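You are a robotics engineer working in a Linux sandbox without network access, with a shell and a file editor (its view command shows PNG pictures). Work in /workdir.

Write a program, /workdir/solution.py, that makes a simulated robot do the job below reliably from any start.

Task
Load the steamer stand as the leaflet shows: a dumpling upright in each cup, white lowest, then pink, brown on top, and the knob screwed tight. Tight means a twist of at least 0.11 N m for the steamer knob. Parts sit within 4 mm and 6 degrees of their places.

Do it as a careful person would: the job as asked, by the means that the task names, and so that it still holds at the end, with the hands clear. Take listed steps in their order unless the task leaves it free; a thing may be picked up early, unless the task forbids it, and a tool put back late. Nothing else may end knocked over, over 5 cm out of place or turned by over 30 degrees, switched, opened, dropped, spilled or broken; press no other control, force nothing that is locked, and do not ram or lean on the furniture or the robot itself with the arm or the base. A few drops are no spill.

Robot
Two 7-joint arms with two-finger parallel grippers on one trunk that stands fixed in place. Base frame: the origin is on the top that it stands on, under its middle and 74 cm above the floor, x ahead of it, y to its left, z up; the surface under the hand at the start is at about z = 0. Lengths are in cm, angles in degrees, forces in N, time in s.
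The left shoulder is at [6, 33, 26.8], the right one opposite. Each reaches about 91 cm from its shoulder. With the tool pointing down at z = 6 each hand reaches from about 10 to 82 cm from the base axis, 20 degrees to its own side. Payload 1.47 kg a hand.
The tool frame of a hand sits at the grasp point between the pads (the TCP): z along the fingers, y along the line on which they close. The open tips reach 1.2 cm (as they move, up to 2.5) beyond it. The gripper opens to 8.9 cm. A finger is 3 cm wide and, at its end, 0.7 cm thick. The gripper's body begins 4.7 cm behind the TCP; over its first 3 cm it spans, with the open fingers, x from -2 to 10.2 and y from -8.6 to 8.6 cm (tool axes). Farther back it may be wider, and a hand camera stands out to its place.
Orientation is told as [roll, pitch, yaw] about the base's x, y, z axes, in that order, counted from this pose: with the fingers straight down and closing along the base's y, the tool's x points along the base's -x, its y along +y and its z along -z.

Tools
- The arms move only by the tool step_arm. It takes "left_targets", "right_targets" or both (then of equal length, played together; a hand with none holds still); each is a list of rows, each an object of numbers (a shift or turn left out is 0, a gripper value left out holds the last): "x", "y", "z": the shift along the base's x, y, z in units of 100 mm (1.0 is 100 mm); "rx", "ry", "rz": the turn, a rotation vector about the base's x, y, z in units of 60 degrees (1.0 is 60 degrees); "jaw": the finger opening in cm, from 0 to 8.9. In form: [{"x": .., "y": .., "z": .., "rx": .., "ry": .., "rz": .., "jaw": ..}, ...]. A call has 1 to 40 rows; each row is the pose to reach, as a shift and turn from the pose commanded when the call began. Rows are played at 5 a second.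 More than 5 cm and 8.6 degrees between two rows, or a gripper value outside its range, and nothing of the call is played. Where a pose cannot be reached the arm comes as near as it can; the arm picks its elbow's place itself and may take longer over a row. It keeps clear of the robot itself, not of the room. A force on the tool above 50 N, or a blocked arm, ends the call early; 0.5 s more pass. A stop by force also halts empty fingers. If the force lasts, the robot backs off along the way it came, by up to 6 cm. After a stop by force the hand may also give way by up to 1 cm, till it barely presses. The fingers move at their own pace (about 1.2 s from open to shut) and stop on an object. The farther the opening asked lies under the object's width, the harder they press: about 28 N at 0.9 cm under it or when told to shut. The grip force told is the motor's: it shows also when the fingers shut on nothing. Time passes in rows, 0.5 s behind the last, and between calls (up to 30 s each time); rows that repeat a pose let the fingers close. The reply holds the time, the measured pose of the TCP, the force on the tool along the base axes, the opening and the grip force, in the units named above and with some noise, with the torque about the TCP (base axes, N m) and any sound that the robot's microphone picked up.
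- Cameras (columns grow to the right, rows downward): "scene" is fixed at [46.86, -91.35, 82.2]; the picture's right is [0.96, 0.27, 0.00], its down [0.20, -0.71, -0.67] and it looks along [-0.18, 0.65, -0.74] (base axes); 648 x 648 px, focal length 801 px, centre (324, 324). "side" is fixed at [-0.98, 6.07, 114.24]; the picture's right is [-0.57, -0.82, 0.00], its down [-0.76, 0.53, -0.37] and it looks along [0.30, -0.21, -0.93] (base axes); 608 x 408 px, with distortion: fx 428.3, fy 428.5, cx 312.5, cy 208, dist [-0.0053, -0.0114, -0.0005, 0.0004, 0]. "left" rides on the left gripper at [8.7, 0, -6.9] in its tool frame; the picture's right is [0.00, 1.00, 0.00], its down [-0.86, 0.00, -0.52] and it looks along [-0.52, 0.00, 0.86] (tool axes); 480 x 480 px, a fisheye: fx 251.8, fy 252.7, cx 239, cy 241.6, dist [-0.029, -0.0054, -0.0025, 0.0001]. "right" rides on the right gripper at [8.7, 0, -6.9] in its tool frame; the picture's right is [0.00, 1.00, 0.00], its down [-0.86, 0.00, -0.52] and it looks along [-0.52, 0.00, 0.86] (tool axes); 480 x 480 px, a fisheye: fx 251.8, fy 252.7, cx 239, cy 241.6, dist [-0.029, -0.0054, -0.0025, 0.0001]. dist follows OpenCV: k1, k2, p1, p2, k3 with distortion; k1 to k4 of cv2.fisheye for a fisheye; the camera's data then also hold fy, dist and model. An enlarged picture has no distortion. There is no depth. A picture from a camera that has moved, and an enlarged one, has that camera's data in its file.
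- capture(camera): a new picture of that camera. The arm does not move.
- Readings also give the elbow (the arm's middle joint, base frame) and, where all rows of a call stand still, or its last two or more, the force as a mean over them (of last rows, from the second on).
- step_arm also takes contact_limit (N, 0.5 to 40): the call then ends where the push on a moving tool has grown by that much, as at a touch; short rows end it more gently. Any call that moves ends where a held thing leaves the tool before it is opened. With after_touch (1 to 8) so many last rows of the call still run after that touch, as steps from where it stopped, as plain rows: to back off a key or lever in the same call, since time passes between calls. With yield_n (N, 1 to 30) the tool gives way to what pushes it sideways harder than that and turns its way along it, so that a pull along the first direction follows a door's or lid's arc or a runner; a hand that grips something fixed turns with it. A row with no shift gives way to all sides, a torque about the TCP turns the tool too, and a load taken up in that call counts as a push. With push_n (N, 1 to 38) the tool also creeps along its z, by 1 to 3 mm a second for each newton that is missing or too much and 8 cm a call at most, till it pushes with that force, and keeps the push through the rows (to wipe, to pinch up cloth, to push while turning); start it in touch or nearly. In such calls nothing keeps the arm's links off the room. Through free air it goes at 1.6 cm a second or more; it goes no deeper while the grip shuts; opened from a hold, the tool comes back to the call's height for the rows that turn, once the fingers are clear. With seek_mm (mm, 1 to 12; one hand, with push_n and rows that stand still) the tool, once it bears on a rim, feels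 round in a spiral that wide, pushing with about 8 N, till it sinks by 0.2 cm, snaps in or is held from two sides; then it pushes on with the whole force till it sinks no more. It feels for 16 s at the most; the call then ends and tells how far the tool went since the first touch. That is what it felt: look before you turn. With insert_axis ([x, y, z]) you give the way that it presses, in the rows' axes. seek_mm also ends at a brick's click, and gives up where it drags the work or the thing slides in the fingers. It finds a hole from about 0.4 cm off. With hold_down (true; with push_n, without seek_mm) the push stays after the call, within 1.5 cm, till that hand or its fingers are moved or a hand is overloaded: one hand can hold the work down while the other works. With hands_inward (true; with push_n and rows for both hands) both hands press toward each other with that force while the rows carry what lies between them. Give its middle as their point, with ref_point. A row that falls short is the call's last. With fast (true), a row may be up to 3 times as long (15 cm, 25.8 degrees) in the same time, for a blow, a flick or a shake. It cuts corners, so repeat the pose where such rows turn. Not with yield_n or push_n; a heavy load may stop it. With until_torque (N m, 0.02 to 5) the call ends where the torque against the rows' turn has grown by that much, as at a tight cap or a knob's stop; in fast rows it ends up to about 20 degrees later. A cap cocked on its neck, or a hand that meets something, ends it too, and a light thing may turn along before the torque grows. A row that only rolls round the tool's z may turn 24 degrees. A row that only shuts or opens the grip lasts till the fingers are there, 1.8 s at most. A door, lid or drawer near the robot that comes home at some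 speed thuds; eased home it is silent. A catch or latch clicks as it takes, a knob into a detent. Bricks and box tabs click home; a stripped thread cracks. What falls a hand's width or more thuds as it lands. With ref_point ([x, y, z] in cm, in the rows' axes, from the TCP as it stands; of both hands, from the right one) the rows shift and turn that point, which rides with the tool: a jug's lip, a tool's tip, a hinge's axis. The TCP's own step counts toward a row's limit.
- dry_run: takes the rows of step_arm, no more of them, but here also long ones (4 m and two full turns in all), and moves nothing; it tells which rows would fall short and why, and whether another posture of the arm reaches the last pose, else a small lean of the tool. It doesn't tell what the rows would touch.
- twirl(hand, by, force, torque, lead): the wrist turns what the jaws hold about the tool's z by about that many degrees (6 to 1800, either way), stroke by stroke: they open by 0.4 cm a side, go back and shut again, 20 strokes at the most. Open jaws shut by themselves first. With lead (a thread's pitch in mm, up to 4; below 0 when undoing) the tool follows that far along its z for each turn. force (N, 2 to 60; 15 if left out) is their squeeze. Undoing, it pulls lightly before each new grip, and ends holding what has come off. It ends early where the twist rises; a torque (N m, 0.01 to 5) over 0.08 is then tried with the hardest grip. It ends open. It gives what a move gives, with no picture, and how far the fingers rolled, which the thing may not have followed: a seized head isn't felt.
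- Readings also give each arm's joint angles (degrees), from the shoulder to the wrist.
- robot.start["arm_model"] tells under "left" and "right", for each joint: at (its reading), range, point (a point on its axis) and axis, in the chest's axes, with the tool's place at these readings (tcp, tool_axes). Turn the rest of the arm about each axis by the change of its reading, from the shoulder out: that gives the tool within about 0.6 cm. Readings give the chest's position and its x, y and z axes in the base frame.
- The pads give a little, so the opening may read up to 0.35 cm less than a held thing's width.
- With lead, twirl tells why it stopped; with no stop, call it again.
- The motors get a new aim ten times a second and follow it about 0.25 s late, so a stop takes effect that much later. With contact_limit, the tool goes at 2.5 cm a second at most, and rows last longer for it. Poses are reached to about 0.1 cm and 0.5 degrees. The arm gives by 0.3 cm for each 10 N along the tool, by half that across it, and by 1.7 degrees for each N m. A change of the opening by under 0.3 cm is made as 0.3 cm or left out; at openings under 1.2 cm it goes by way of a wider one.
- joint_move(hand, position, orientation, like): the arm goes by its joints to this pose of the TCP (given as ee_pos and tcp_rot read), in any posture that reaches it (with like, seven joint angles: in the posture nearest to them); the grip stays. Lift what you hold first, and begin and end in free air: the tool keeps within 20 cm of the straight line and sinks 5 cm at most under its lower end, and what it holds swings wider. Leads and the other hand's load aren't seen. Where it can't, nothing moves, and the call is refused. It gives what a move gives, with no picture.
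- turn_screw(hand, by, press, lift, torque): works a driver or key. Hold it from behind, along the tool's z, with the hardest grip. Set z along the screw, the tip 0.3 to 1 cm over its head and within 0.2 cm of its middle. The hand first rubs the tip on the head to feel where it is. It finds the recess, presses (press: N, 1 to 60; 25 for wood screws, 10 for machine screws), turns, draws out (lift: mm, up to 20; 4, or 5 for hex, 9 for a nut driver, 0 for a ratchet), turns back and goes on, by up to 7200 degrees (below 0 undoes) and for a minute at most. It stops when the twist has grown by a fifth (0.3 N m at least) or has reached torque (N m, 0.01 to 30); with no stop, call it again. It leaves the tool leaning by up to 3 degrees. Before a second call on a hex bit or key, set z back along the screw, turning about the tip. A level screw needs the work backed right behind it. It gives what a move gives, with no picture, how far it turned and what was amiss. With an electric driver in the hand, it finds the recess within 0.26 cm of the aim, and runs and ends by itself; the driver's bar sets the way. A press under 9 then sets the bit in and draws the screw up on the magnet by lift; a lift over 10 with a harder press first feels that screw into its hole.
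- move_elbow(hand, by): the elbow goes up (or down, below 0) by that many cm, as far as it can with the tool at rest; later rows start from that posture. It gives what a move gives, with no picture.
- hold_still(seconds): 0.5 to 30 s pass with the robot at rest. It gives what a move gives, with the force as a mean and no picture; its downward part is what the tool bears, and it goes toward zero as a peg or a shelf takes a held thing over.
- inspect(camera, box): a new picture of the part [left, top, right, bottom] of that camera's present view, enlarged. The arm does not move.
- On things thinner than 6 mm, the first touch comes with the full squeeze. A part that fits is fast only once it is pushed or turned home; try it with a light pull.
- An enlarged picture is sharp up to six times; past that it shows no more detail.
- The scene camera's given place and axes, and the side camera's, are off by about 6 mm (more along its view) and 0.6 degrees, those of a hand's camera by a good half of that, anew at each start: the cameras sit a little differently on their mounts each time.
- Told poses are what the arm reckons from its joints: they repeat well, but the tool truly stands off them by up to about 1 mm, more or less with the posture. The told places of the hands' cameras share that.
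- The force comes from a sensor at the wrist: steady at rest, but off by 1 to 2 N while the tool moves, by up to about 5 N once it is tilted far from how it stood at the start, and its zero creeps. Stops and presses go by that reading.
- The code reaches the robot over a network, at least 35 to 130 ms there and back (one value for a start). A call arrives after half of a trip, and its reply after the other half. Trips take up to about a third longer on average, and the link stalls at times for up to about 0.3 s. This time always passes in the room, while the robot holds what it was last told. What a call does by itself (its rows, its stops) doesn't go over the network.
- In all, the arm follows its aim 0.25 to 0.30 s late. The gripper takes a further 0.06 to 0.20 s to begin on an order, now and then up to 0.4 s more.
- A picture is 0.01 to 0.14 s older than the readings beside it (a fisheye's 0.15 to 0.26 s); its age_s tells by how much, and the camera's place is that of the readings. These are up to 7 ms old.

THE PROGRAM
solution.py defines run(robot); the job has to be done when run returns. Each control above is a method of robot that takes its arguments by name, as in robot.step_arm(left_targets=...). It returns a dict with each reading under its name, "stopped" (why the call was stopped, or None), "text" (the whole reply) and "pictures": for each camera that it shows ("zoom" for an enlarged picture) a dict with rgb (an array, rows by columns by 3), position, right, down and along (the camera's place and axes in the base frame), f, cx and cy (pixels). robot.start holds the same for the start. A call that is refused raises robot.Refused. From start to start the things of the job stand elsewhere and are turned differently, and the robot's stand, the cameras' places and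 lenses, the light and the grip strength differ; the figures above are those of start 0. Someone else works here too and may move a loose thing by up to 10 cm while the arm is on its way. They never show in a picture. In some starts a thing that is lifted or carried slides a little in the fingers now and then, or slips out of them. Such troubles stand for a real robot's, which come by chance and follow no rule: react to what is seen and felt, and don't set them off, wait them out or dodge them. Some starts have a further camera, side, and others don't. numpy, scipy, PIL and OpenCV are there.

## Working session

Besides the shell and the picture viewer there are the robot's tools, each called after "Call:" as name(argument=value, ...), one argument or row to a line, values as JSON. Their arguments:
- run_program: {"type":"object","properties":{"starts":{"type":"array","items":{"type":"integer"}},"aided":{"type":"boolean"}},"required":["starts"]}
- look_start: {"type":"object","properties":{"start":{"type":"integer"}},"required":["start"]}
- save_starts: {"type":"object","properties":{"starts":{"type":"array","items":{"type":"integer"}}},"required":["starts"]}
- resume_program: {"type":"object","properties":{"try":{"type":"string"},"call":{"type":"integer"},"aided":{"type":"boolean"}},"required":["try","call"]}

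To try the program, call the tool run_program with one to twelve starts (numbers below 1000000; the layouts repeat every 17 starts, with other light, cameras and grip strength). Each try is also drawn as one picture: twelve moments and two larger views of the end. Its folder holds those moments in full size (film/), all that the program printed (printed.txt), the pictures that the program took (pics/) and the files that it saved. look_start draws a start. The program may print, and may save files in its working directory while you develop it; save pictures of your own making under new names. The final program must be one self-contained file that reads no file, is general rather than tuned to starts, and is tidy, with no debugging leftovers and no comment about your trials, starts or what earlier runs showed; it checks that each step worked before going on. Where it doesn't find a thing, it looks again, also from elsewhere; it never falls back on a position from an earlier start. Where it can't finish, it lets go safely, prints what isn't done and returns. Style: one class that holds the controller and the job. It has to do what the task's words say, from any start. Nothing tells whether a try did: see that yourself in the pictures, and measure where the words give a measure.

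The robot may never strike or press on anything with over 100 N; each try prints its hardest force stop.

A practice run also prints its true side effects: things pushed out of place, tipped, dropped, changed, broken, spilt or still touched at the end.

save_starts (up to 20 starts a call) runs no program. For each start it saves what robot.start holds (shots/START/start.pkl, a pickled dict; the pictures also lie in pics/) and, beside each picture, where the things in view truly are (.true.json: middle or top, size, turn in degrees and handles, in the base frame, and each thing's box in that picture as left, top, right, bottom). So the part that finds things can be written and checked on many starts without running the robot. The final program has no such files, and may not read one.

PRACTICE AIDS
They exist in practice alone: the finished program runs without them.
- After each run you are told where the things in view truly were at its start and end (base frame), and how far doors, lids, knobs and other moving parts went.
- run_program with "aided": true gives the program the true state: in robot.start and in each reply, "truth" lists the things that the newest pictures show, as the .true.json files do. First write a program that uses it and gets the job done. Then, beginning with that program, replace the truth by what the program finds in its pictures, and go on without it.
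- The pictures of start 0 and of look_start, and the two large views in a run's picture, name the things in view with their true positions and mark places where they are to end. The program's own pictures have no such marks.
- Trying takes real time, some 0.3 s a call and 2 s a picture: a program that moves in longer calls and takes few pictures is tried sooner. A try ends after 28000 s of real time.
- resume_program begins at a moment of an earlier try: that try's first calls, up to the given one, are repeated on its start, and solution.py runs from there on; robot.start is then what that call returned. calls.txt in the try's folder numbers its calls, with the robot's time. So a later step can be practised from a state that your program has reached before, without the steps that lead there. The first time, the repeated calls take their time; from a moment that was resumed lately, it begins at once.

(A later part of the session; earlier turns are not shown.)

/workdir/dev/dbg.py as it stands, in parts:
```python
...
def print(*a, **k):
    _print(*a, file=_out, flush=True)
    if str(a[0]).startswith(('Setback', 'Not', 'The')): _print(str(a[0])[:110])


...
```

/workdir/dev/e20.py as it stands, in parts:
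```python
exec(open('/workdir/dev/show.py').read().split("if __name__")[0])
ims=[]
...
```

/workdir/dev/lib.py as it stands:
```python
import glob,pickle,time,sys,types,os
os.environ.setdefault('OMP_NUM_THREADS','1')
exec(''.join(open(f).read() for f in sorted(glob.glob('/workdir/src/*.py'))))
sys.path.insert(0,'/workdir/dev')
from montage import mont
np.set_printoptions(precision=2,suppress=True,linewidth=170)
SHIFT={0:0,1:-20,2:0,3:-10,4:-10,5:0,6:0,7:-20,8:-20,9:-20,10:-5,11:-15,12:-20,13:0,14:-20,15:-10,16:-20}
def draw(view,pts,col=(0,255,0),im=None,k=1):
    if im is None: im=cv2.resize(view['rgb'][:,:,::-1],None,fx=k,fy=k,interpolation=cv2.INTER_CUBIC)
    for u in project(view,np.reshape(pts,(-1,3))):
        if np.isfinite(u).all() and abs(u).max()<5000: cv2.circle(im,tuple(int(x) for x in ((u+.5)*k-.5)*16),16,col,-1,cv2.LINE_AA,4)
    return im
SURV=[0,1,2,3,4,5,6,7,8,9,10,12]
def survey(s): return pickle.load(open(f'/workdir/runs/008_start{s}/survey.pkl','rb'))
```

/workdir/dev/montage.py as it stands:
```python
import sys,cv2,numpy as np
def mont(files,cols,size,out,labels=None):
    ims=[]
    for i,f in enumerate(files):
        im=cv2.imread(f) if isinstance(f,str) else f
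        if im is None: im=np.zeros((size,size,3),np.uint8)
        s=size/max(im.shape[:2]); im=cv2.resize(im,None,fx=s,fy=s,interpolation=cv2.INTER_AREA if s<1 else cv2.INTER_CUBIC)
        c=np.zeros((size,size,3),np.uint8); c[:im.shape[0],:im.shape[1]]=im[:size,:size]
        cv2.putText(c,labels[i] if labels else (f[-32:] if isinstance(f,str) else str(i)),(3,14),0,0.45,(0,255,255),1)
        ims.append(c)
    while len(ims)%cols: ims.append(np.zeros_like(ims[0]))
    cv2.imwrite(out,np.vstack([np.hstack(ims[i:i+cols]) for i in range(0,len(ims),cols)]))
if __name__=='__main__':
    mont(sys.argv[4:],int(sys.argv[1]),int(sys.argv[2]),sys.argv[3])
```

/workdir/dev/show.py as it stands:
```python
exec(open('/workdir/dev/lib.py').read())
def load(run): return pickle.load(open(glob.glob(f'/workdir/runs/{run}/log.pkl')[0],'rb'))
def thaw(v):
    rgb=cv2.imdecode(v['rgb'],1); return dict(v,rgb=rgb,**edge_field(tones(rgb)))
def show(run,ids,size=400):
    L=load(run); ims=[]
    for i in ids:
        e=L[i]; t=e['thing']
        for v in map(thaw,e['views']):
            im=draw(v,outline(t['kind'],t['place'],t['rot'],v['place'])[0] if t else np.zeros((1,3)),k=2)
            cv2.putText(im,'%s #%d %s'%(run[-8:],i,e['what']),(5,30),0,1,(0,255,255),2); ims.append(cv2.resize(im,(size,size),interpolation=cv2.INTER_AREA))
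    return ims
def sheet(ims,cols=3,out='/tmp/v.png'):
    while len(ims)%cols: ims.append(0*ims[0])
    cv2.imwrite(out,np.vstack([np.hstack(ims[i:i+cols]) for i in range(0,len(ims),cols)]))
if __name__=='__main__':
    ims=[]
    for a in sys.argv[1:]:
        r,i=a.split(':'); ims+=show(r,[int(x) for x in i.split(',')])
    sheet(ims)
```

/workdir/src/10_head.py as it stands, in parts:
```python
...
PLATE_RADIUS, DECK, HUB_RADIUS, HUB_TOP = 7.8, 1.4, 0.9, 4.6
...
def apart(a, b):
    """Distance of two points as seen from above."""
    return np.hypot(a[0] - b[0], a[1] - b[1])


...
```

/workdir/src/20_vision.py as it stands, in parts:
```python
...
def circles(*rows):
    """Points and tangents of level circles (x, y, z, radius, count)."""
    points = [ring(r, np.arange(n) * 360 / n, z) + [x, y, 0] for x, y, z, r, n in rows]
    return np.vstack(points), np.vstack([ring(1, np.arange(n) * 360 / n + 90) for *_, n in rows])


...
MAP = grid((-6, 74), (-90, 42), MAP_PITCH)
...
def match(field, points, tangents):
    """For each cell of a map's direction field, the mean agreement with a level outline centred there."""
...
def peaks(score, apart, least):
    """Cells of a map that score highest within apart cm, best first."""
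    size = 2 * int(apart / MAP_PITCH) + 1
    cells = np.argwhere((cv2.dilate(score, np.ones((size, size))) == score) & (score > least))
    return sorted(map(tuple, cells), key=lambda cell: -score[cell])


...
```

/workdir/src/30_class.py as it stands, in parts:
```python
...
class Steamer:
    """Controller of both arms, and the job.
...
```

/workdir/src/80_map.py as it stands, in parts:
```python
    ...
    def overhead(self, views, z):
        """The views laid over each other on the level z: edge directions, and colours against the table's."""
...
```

Call:
run_program(
  starts=[1,2,3,5,6,9,10],
  aided=true,
)

```text
start 1: the program ran to its end; ended at 98 s after 80 calls; force stops 0; side effects: none; picture: runs/040_start1/film.png
truly, at the start (base frame, cm): steamer stand middle [21.4, -33.4, 8.1], turned -54.0 degrees; steamer plate middle [12.9, -11.7, 2.3], turned 3.0 degrees; white dumpling middle [17.9, -46.3, 1.6], turned -122.0 degrees; white dumpling middle [7.7, -63.2, 1.6], turned 178.0 degrees; white dumpling middle [57.4, -63.2, 1.6], turned -162.0 degrees; white dumpling middle [28.9, -60.3, 2.0], turned -9.0 degrees; steamer plate middle [42.9, -2.3, 2.3], turned -88.0 degrees; pink dumpling middle [35.3, -60.6, 2.0], turned -102.0 degrees; pink dumpling middle [41.0, -55.5, 2.0], turned -163.0 degrees; pink dumpling middle [27.3, -75.5, 1.6], turned 75.0 degrees; pink dumpling middle [28.5, -65.9, 2.0], turned -58.0 degrees; steamer plate middle [41.8, -27.8, 2.3], turned -87.0 degrees; brown dumpling middle [63.8, -68.4, 1.6], turned 27.0 degrees; brown dumpling middle [38.8, -44.3, 1.6], turned 160.0 degrees; brown dumpling middle [11.8, -54.0, 1.6], turned -171.0 degrees; brown dumpling middle [41.1, -69.9, 2.0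], turned -176.0 degrees
truly, at the end (base frame, cm): steamer stand middle [21.4, -33.4, 8.1], turned -54.0 degrees; steamer plate middle [12.9, -11.7, 2.3], turned 3.0 degrees; white dumpling middle [17.9, -46.3, 1.6], turned -122.0 degrees; white dumpling middle [7.7, -63.2, 1.6], turned 178.0 degrees; white dumpling middle [57.4, -63.2, 1.6], turned -162.0 degrees; white dumpling middle [28.9, -60.3, 2.0], turned -9.0 degrees; steamer plate middle [20.9, -16.3, 3.2], turned -23.0 degrees; pink dumpling middle [35.3, -60.6, 2.0], turned -102.0 degrees; pink dumpling middle [41.0, -55.5, 2.0], turned -163.0 degrees; pink dumpling middle [27.3, -75.5, 1.6], turned 75.0 degrees; pink dumpling middle [28.5, -65.9, 2.0], turned -58.0 degrees; steamer plate middle [32.0, -33.6, 2.6], turned -118.0 degrees; brown dumpling middle [63.8, -68.4, 1.6], turned 27.0 degrees; brown dumpling middle [38.8, -44.3, 1.6], turned 160.0 degrees; brown dumpling middle [11.8, -54.0, 1.6], turned -171.0 degrees; brown dumpling middle [41.1, -69.9, 2.0], turned -176.0 degrees

start 2: the program ran to its end; ended at 99 s after 78 calls; force stops 0; side effects: none; picture: runs/040_start2/film.png
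truly, at the start (base frame, cm): steamer stand middle [19.5, -10.3, 8.1], turned -56.0 degrees; steamer plate middle [20.3, 11.7, 2.3], turned 172.0 degrees; white dumpling middle [47.3, -15.8, 1.6], turned -60.0 degrees; white dumpling middle [27.6, -37.1, 2.0], turned 50.0 degrees; white dumpling middle [38.1, -26.5, 1.6], turned -162.0 degrees; white dumpling middle [43.5, -48.1, 2.0], turned 128.0 degrees; steamer plate middle [46.2, 16.7, 2.3], turned -81.0 degrees; pink dumpling middle [46.0, -25.5, 1.6], turned -49.0 degrees; pink dumpling middle [33.1, -50.4, 2.0], turned 63.0 degrees; pink dumpling middle [15.5, -24.6, 1.6], turned -152.0 degrees; pink dumpling middle [34.9, -34.1, 2.0], turned 103.0 degrees; steamer plate middle [41.6, -1.7, 2.3], turned -17.0 degrees; brown dumpling middle [28.5, -24.1, 1.6], turned -161.0 degrees; brown dumpling middle [56.7, -56.2, 1.6], turned 116.0 degrees; brown dumpling middle [15.9, -50.4, 1.6], turned -128.0 degrees; brown dumpling middle [40.3, -55.0, 1.6], turned 25.0 degrees
truly, at the end (base frame, cm): steamer stand middle [19.5, -10.3, 8.1], turned -56.0 degrees; steamer plate middle [33.6, -37.5, 4.1], turned 133.0 degrees; white dumpling middle [47.3, -15.8, 1.6], turned -60.0 degrees; white dumpling middle [27.6, -37.1, 2.0], turned 49.0 degrees; white dumpling middle [38.1, -26.5, 1.6], turned -162.0 degrees; white dumpling middle [43.5, -48.1, 2.0], turned 128.0 degrees; steamer plate middle [46.6, 16.9, 2.3], turned -82.0 degrees; pink dumpling middle [46.0, -25.5, 1.6], turned -49.0 degrees; pink dumpling middle [33.1, -50.4, 2.0], turned 63.0 degrees; pink dumpling middle [15.5, -24.6, 1.6], turned -152.0 degrees; pink dumpling middle [33.3, -33.8, 2.0], turned 99.0 degrees; steamer plate middle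 [39.4, 14.3, 3.9], turned -20.0 degrees; brown dumpling middle [28.5, -24.1, 1.6], turned -161.0 degrees; brown dumpling middle [56.7, -56.2, 1.6], turned 116.0 degrees; brown dumpling middle [15.9, -50.4, 1.6], turned -128.0 degrees; brown dumpling middle [40.3, -55.0, 1.6], turned 25.0 degrees

start 3: the program ran to its end; ended at 103 s after 79 calls; force stops 0; side effects: none; picture: runs/040_start3/film.png
truly, at the start (base frame, cm): steamer stand middle [17.6, -17.1, 8.1], turned -37.0 degrees; steamer plate middle [21.3, 7.2, 2.3], turned 93.0 degrees; white dumpling middle [25.7, -31.4, 1.6], turned 140.0 degrees; white dumpling middle [46.3, -29.9, 1.6], turned -114.0 degrees; white dumpling middle [32.7, -59.0, 2.0], turned -65.0 degrees; white dumpling middle [15.5, -33.3, 1.6], turned 136.0 degrees; steamer plate middle [45.8, 6.9, 2.3], turned -99.0 degrees; pink dumpling middle [57.1, -56.7, 1.6], turned -52.0 degrees; pink dumpling middle [16.3, -42.7, 1.6], turned 58.0 degrees; pink dumpling middle [36.9, -65.4, 1.6], turned -114.0 degrees; pink dumpling middle [32.2, -35.4, 1.6], turned 41.0 degrees; steamer plate middle [42.8, -13.1, 2.3], turned -55.0 degrees; brown dumpling middle [13.5, -50.4, 1.6], turned 64.0 degrees; brown dumpling middle [41.1, -58.1, 2.0], turned 38.0 degrees; brown dumpling middle [39.7, -31.2, 1.6], turned 25.0 degrees; brown dumpling middle [17.9, -60.8, 1.6], turned 160.0 degrees
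truly, at the end (base frame, cm): steamer stand middle [17.6, -17.1, 8.1], turned -37.0 degrees; steamer plate middle [35.7, -17.3, 3.7], turned 136.0 degrees; white dumpling middle [25.7, -31.4, 1.6], turned 140.0 degrees; white dumpling middle [46.3, -29.9, 1.6], turned -114.0 degrees; white dumpling middle [32.7, -59.0, 2.0], turned -65.0 degrees; white dumpling middle [15.5, -33.3, 1.6], turned 136.0 degrees; steamer plate middle [29.2, -37.2, 4.1], turned -110.0 degrees; pink dumpling middle [57.1, -56.7, 1.6], turned -52.0 degrees; pink dumpling middle [16.3, -42.7, 1.6], turned 58.0 degrees; pink dumpling middle [36.9, -65.4, 1.6], turned -114.0 degrees; pink dumpling middle [32.2, -35.4, 1.6], turned 41.0 degrees; steamer plate middle [42.9, -13.0, 2.3], turned -55.0 degrees; brown dumpling middle [13.5, -50.4, 1.6], turned 64.0 degrees; brown dumpling middle [41.1, -58.1, 2.0], turned 38.0 degrees; brown dumpling middle [39.7, -31.2, 1.6], turned 25.0 degrees; brown dumpling middle [17.9, -60.8, 1.6], turned 160.0 degrees

start 5: the program ran to its end; ended at 103 s after 78 calls; force stops 0; side effects: none; picture: runs/040_start5/film.png
truly, at the start (base frame, cm): steamer stand middle [14.3, -14.3, 8.1], turned -95.0 degrees; steamer plate middle [21.0, 10.1, 2.3], turned -69.0 degrees; white dumpling middle [16.6, -44.6, 1.6], turned -122.0 degrees; white dumpling middle [46.5, -26.8, 1.6], turned 49.0 degrees; white dumpling middle [37.9, -22.1, 1.6], turned -176.0 degrees; white dumpling middle [38.2, -43.0, 2.0], turned 131.0 degrees; steamer plate middle [45.8, 15.7, 2.3], turned -79.0 degrees; pink dumpling middle [38.4, -56.8, 1.6], turned -126.0 degrees; pink dumpling middle [19.7, -26.7, 1.6], turned -91.0 degrees; pink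 dumpling middle [39.7, -36.5, 2.0], turned -14.0 degrees; pink dumpling middle [29.7, -19.5, 1.6], turned 129.0 degrees; steamer plate middle [44.1, -3.7, 2.3], turned -43.0 degrees; brown dumpling middle [30.8, -37.0, 2.0], turned -135.0 degrees; brown dumpling middle [29.8, -56.0, 1.6], turned -161.0 degrees; brown dumpling middle [27.7, -25.5, 1.6], turned -93.0 degrees; brown dumpling middle [55.2, -43.0, 1.6], turned 42.0 degrees
truly, at the end (base frame, cm): steamer stand middle [14.3, -14.3, 8.1], turned -95.0 degrees; steamer plate middle [38.0, -39.3, 5.8], turned -110.0 degrees; white dumpling middle [16.6, -44.6, 1.6], turned -122.0 degrees; white dumpling middle [46.5, -26.8, 1.6], turned 49.0 degrees; white dumpling middle [37.9, -22.1, 1.6], turned -176.0 degrees; white dumpling middle [38.2, -43.0, 2.0], turned 131.0 degrees; steamer plate middle [46.9, 16.2, 2.3], turned -74.0 degrees; pink dumpling middle [38.4, -56.8, 1.6], turned -126.0 degrees; pink dumpling middle [19.7, -26.7, 1.6], turned -91.0 degrees; pink dumpling middle [39.7, -36.5, 2.0], turned -14.0 degrees; pink dumpling middle [29.7, -19.5, 1.6], turned 129.0 degrees; steamer plate middle [38.8, 12.1, 3.3], turned -21.0 degrees; brown dumpling middle [30.8, -37.0, 2.0], turned -135.0 degrees; brown dumpling middle [29.8, -56.0, 1.6], turned -161.0 degrees; brown dumpling middle [27.7, -25.5, 1.6], turned -93.0 degrees; brown dumpling middle [55.2, -43.0, 1.6], turned 42.0 degrees

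start 6: the program ran to its end; ended at 120 s after 85 calls; force stops 0; side effects: none; picture: runs/040_start6/film.png
truly, at the start (base frame, cm): steamer stand middle [21.1, -15.1, 8.1], turned -140.0 degrees; steamer plate middle [22.9, 15.3, 2.3], turned -76.0 degrees; white dumpling middle [12.1, -41.9, 1.6], turned 85.0 degrees; white dumpling middle [48.8, -30.0, 1.6], turned 132.0 degrees; white dumpling middle [37.0, -20.1, 1.6], turned 162.0 degrees; white dumpling middle [32.6, -38.7, 2.0], turned -119.0 degrees; steamer plate middle [50.3, 16.6, 2.3], turned -83.0 degrees; pink dumpling middle [38.9, -38.8, 2.0], turned -173.0 degrees; pink dumpling middle [25.0, -41.1, 2.0], turned -166.0 degrees; pink dumpling middle [40.5, -27.5, 1.6], turned -32.0 degrees; pink dumpling middle [55.5, -52.8, 1.6], turned 128.0 degrees; steamer plate middle [42.1, -4.4, 2.3], turned 6.0 degrees; brown dumpling middle [8.1, -16.6, 1.6], turned 77.0 degrees; brown dumpling middle [39.9, -56.2, 1.6], turned -173.0 degrees; brown dumpling middle [61.8, -46.2, 1.6], turned 85.0 degrees; brown dumpling middle [44.6, -50.9, 2.0], turned 163.0 degrees
truly, at the end (base frame, cm): steamer stand middle [21.1, -15.2, 8.1], turned -140.0 degrees; steamer plate middle [43.8, 6.2, 3.1], turned -101.0 degrees; white dumpling middle [12.1, -41.9, 1.6], turned 85.0 degrees; white dumpling middle [48.8, -30.0, 1.6], turned 132.0 degrees; white dumpling middle [37.0, -20.1, 1.6], turned 162.0 degrees; white dumpling middle [32.6, -38.7, 2.0], turned -119.0 degrees; steamer plate middle [50.3, 16.6, 2.3], turned -83.0 degrees; pink dumpling middle [38.9, -38.8, 2.0], turned -173.0 degrees; pink dumpling middle [25.0, -41.1, 2.0], turned -166.0 degrees; pink dumpling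 middle [40.5, -27.5, 1.6], turned -32.0 degrees; pink dumpling middle [55.5, -52.8, 1.6], turned 128.0 degrees; steamer plate middle [21.1, -15.1, 3.5], turned 90.0 degrees; brown dumpling middle [8.1, -16.6, 1.6], turned 77.0 degrees; brown dumpling middle [39.9, -56.2, 1.6], turned -173.0 degrees; brown dumpling middle [61.8, -46.2, 1.6], turned 85.0 degrees; brown dumpling middle [44.6, -50.9, 2.0], turned 163.0 degrees

start 9: the program ran to its end; ended at 148 s after 108 calls; force stops 0; side effects: none; picture: runs/040_start9/film.png
truly, at the start (base frame, cm): steamer stand middle [23.6, -27.2, 8.1], turned -63.0 degrees; steamer plate middle [17.3, -6.3, 2.3], turned 87.0 degrees; white dumpling middle [44.9, -60.9, 2.0], turned -32.0 degrees; white dumpling middle [40.7, -70.8, 2.0], turned -102.0 degrees; white dumpling middle [31.0, -46.3, 1.6], turned -5.0 degrees; white dumpling middle [42.1, -38.2, 1.6], turned -44.0 degrees; steamer plate middle [47.7, -3.5, 2.3], turned -70.0 degrees; pink dumpling middle [10.4, -42.1, 1.6], turned -33.0 degrees; pink dumpling middle [49.7, -41.6, 1.6], turned 153.0 degrees; pink dumpling middle [58.3, -63.7, 1.6], turned 179.0 degrees; pink dumpling middle [26.0, -70.2, 2.0], turned 139.0 degrees; steamer plate middle [45.5, -22.2, 2.3], turned -50.0 degrees; brown dumpling middle [31.6, -40.7, 1.6], turned 179.0 degrees; brown dumpling middle [32.5, -58.9, 2.0], turned 115.0 degrees; brown dumpling middle [38.4, -62.1, 2.0], turned 128.0 degrees; brown dumpling middle [34.2, -75.9, 1.6], turned 163.0 degrees
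truly, at the end (base frame, cm): steamer stand middle [23.6, -27.2, 8.1], turned -63.0 degrees; steamer plate middle [23.5, -27.2, 3.5], turned 167.0 degrees; white dumpling middle [44.9, -60.9, 2.0], turned -32.0 degrees; white dumpling middle [40.7, -70.8, 2.0], turned -102.0 degrees; white dumpling middle [31.0, -46.3, 1.6], turned -5.0 degrees; white dumpling middle [42.1, -38.2, 1.6], turned -44.0 degrees; steamer plate middle [30.7, -53.0, 4.4], turned -41.0 degrees; pink dumpling middle [10.4, -42.1, 1.6], turned -33.0 degrees; pink dumpling middle [49.7, -41.6, 1.6], turned 153.0 degrees; pink dumpling middle [58.3, -63.7, 1.6], turned 179.0 degrees; pink dumpling middle [26.0, -70.2, 2.0], turned 139.0 degrees; steamer plate middle [24.2, -37.1, 3.9], turned -109.0 degrees; brown dumpling middle [33.1, -42.1, 1.6], turned -124.0 degrees; brown dumpling middle [32.5, -58.9, 2.0], turned 115.0 degrees; brown dumpling middle [38.4, -62.1, 2.0], turned 128.0 degrees; brown dumpling middle [34.2, -75.9, 1.6], turned 163.0 degrees

start 10: the program ran to its end; ended at 117 s after 85 calls; force stops 0; side effects: none; picture: runs/040_start10/film.png
truly, at the start (base frame, cm): steamer stand middle [26.4, -17.4, 8.1], turned -91.0 degrees; steamer plate middle [24.1, 2.2, 2.3], turned 2.0 degrees; white dumpling middle [24.7, -31.7, 1.6], turned -5.0 degrees; white dumpling middle [41.9, -29.7, 1.6], turned 79.0 degrees; white dumpling middle [31.5, -34.8, 1.6], turned -2.0 degrees; white dumpling middle [20.4, -47.1, 1.6], turned 13.0 degrees; steamer plate middle [42.3, 11.3, 2.3], turned -92.0 degrees; pink dumpling middle [16.6, -34.6, 1.6], turned -127.0 degrees; pink dumpling middle [32.3, -28.2, 1.6], turned 56.0 degrees; pink dumpling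 middle [45.8, -39.1, 2.0], turned 33.0 degrees; pink dumpling middle [47.6, -22.5, 1.6], turned 29.0 degrees; steamer plate middle [45.5, -7.2, 2.3], turned -50.0 degrees; brown dumpling middle [30.1, -41.4, 2.0], turned -154.0 degrees; brown dumpling middle [39.6, -39.6, 2.0], turned -87.0 degrees; brown dumpling middle [14.3, -41.7, 1.6], turned -178.0 degrees; brown dumpling middle [62.6, -51.9, 1.6], turned 92.0 degrees
truly, at the end (base frame, cm): steamer stand middle [26.4, -17.4, 8.1], turned -91.0 degrees; steamer plate middle [26.4, -17.4, 3.5], turned -15.0 degrees; white dumpling middle [24.7, -31.7, 1.6], turned -5.0 degrees; white dumpling middle [41.9, -29.7, 1.6], turned 79.0 degrees; white dumpling middle [31.5, -34.8, 1.6], turned -2.0 degrees; white dumpling middle [20.4, -47.1, 1.6], turned 13.0 degrees; steamer plate middle [42.3, 11.4, 2.3], turned -92.0 degrees; pink dumpling middle [16.6, -34.6, 1.6], turned -127.0 degrees; pink dumpling middle [32.3, -28.2, 1.6], turned 56.0 degrees; pink dumpling middle [45.8, -39.1, 2.0], turned 33.0 degrees; pink dumpling middle [47.6, -22.5, 1.6], turned 29.0 degrees; steamer plate middle [45.2, 3.4, 3.6], turned -27.0 degrees; brown dumpling middle [30.1, -41.4, 2.0], turned -154.0 degrees; brown dumpling middle [39.6, -39.6, 2.0], turned -87.0 degrees; brown dumpling middle [14.3, -41.7, 1.6], turned -178.0 degrees; brown dumpling middle [62.6, -51.9, 1.6], turned 92.0 degrees
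```

```bash
cd /workdir; grep -hE "TRUE|SURVEY|ABOVE" runs/040_*/log.txt | grep -v " 0$" | cut -c1-60 | tr '\n' ';' | sed 's/TRUE steamer plate//g'; echo; cat /tmp/f1.txt /tmp/f2.txt | grep -E "^[0-9]|SETBACK|moves [0-9]+ deg|no route" | tr '\n' ' '; cat > /tmp/a.py <<'E'
exec(open('/workdir/dev/show.py').read().split("if __name__")[0])
import os
ims=[]
for d in sorted(glob.glob('/workdir/runs/040_*')):
    for i,e in enumerate(load(os.path.basename(d))):
        if e['what']=='above':
            im=cv2.resize(thaw(e['views'][0])['rgb'][...,::-1],(300,300)); cv2.putText(im,'%s #%d %d'%(d[-2:],i,e['true']['tilt']),(5,20),0,0.6,(0,255,255),2); ims.append(im)
sheet(ims,4)
E
python /tmp/a.py
```

```text
SURVEY #8; [20.9, -16.3, 3.2] -23.0 9;ABOVE #9; [32.0, -33.6, 2.6] -118.0 3;ABOVE #10;SURVEY #12; [45.2, 3.4, 3.6] -27.0 17;ABOVE #13;SURVEY #8; [33.6, -37.5, 4.1] 133.0 14;ABOVE #9; [39.4, 14.3, 3.9] -20.0 17;ABOVE #10;SURVEY #8; [35.7, -17.3, 3.7] 136.0 18;ABOVE #9; [29.2, -37.2, 4.1] -110.0 6;ABOVE #10;SURVEY #8; [38.0, -39.3, 5.8] -110.0 8;ABOVE #9; [38.8, 12.1, 3.3] -21.0 12;ABOVE #10;SURVEY #14; [43.8, 6.2, 3.1] -101.0 9;ABOVE #15;SURVEY #15; [23.5, -27.2, 3.5] 167.0 2;ABOVE #16; [30.7, -53.0, 4.4] -41.0 16;ABOVE #17; [24.2, -37.1, 3.9] -109.0 17;ABOVE #18;
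0 17    moves 63 deg 2873 cpu 10 1 17    moves 51 deg 2633 cpu 10 2 17    moves 51 deg 2290 cpu 10 3 17    moves 50 deg 2544 cpu 9 4 17    moves 60 deg 2834 cpu 10 5 17    moves 61 deg 2710 cpu 11 6 17    moves 57 deg 2476 cpu 12 7 17    moves 48 deg 2566 cpu 10 8 17    moves 54 deg 2256 cpu 11 9 17    moves 48 deg 2364 cpu 10 10 17    moves 57 deg 2159 cpu 11 11 17    moves 49 deg 2184 cpu 10 12 17    moves 51 deg 2624 cpu 10 13 16    moves 52 deg 2212 cpu 10 14 16    moves 44 deg 2144 cpu 9 15 16    moves 55 deg 2167 cpu 11 16 16    moves 45 deg 2039 cpu 11 
```

View /tmp/v.png

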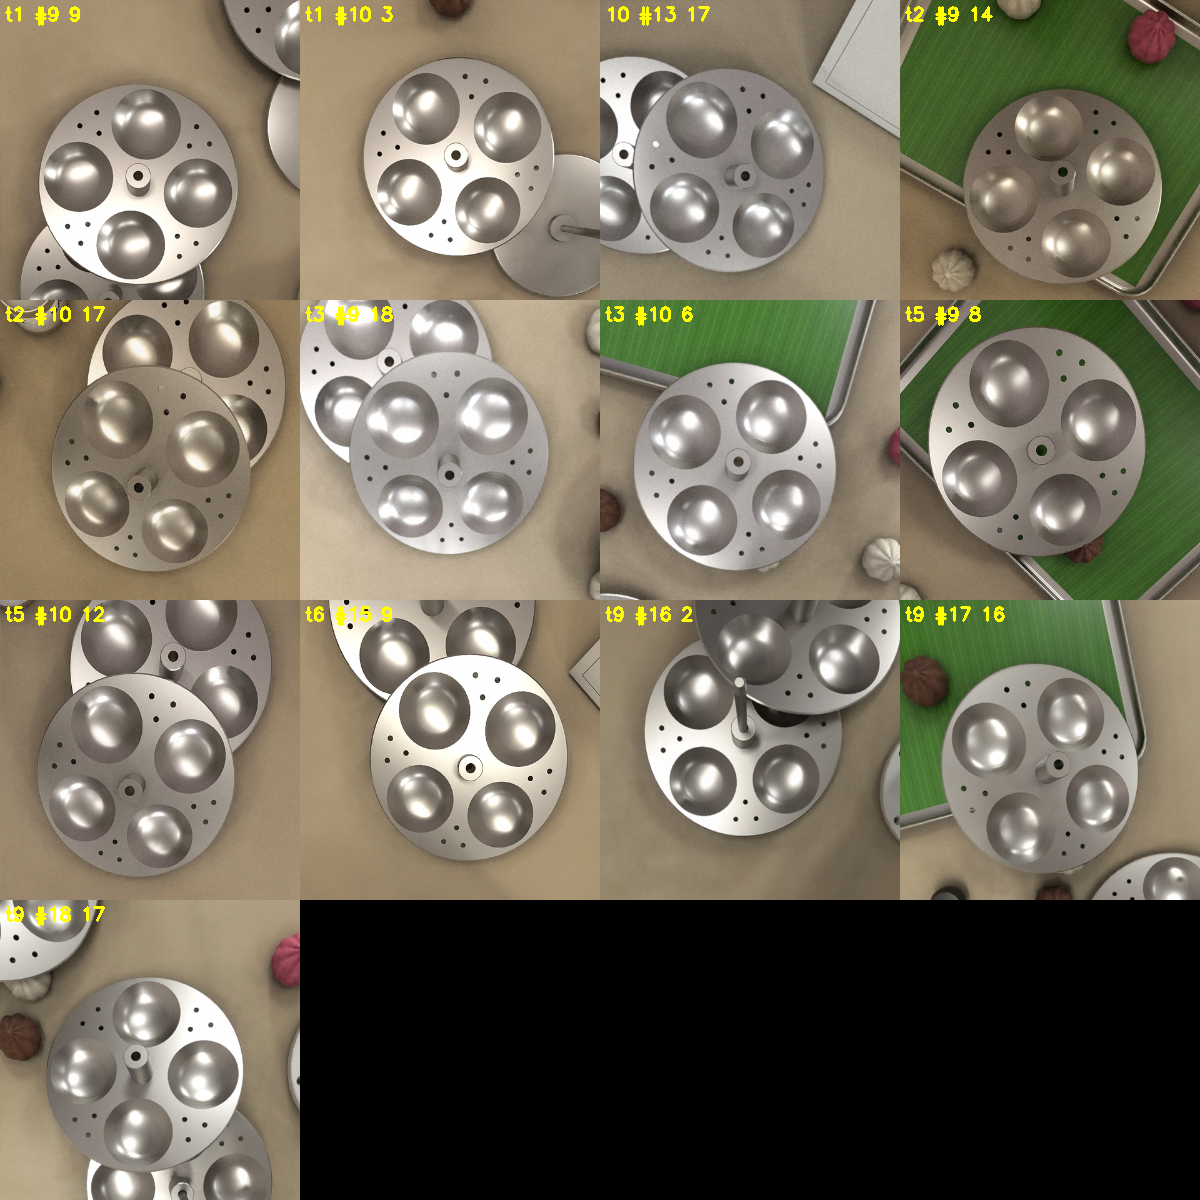

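```bash
cd /workdir; cat dev/lib.py | head -30; cat dev/replay.py | head -30; cat > dev/t20.py <<'E'
exec(open('/workdir/dev/show.py').read().split("if __name__")[0])
import os,time,types
def ghost(r,e):
    d=glob.glob(f'/workdir/runs/{r}/state*.pkl')[0]; s=Steamer.__new__(Steamer); D=pickle.load(open(d,'rb')); s.__dict__.update(D); s.state=D['st']; s.things=[t for t in s.things if 'tier' in t]; s.note=lambda *a:None; return s
if __name__=='__main__':
  rim=circles((0,0,0,PLATE_RADIUS-0.05,200))
  for d in sorted(glob.glob('/workdir/runs/040_*')):
    r=os.path.basename(d); L=load(r); e=[e for e in L if e['what']=='survey'][0]; s=ghost(r,e); V=[thaw(v) for v in e['views']]
    T=[x['true'] for x in L if x['what']=='above']
    t0=time.time(); A=np.max([match(s.overhead(V,z)[0],*rim) for z in (1.4,2.2,3,3.8,4.6)],0)
    B=np.max([cv2.dilate(match(s.overhead([v],z)[0],*rim),np.ones((1,1))) for v in V for z in (1.4,2.6,3.8,5)],0)
    for name,S in (('A',A),('B',B)):
        print(r[-2:],name,' '.join('%.2f%s'%(S[c],''.join('*%.1f'%apart(MAP[c],t['centre']) for t in T if apart(MAP[c],t['centre'])<3.5)) for c in peaks(S,4,0.1)[:8]),len(T))
E
python dev/t20.py
```

```text
import glob,pickle,time,sys,types,os
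os.environ.setdefault('OMP_NUM_THREADS','1')
exec(''.join(open(f).read() for f in sorted(glob.glob('/workdir/src/*.py'))))
sys.path.insert(0,'/workdir/dev')
from montage import mont
np.set_printoptions(precision=2,suppress=True,linewidth=170)
SHIFT={0:0,1:-20,2:0,3:-10,4:-10,5:0,6:0,7:-20,8:-20,9:-20,10:-5,11:-15,12:-20,13:0,14:-20,15:-10,16:-20}
def draw(view,pts,col=(0,255,0),im=None,k=1):
    if im is None: im=cv2.resize(view['rgb'][:,:,::-1],None,fx=k,fy=k,interpolation=cv2.INTER_CUBIC)
    for u in project(view,np.reshape(pts,(-1,3))):
        if np.isfinite(u).all() and abs(u).max()<5000: cv2.circle(im,tuple(int(x) for x in ((u+.5)*k-.5)*16),16,col,-1,cv2.LINE_AA,4)
    return im
SURV=[0,1,2,3,4,5,6,7,8,9,10,12]
def survey(s): return pickle.load(open(f'/workdir/runs/008_start{s}/survey.pkl','rb'))
exec(open('/workdir/dev/show.py').read().split("if __name__")[0])
class Replay(Steamer):
    def note(s,what,*a): s.notes.append((what,*a))
    def enlarge(s,*a): return s.v
    def capture(s): return s.v
_d=pickle.load(open('/workdir/shots/0/start.pkl','rb')); _s=Replay(types.SimpleNamespace(start=_d))
def at(e,k=0):
    s=_s; s.notes=[]; v=s.v=thaw(e['views'][k])
    for key in ('mount','blocks','leaflet','tray','border'): setattr(s,key,e[key])
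    s.things=[dict(t) for t in e['things']]; t=e['thing'] and dict(e['thing'])
    if t: s.things=[x for x in s.things if x['kind']!=t['kind'] or np.linalg.norm(x['place']-t['place'])>2.5]+[t]
    s.stand=([x for x in s.things if x['kind']=='stand']+[None])[0]; s.plates=sorted([x for x in s.things if x['kind']=='plate' and 'tier' in x],key=lambda x:x['tier']); s.held=None
    p,R=v['tool']; s.state.update(right_ee_pos=p,right_tcp_rot=Rotation.from_matrix(R@TOOL_DOWN).as_euler('xyz',degrees=True),right_opening=v['opening'])
    return s,t
def true(e,t):
    c=t['place']+t['rot'][:,2]*{'plate':2.3,'stand':8.1}.get(t['kind'],1.6)
    return min([x for x in e['truth'] or [] if t['kind'] in x['name']],key=lambda x:np.linalg.norm(x['centre']-c),default=None)
t1 A 0.85*0.2 0.78*0.1 0.60 0.42 0.41 0.39 0.32 0.31 2
t1 B 0.89*0.2 0.79*0.7 0.57 0.53 0.37 0.36 0.36 0.35 2
10 A 0.85 0.60 0.57*0.6 0.33 0.32 0.32 0.30 0.29 1
10 B 0.82 0.70 0.67*0.6 0.43 0.39 0.32 0.32 0.32 1
t2 A 0.76*0.4 0.60 0.52*1.4 0.41 0.29 0.27 0.26 0.26 2
t2 B 0.85*0.4 0.67*1.8 0.62 0.38 0.36 0.34 0.32 0.31 2
t3 A 0.82*0.3 0.59 0.51*0.5 0.48 0.33 0.32 0.32 0.27 2
t3 B 0.85*0.4 0.64*0.3 0.62 0.40 0.39 0.36 0.35 0.35 2
t5 A 0.90*0.2 0.68*0.6 0.67 0.39 0.38 0.34 0.29 0.26 2
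t5 B 0.94*0.4 0.83*0.5 0.71 0.40 0.31 0.31 0.31 0.30 2
t6 A 0.91 0.81*0.6 0.60 0.53 0.37 0.36 0.33 0.32 1
t6 B 0.89 0.87*0.4 0.60 0.49 0.43 0.42 0.35 0.35 1
t9 A 0.74*0.4 0.68*0.4 0.62*0.4 0.51 0.41 0.31 0.29 0.29 3
t9 B 0.87*0.8 0.85*0.8 0.58*0.4 0.45 0.42 0.38 0.37 0.36 3
```

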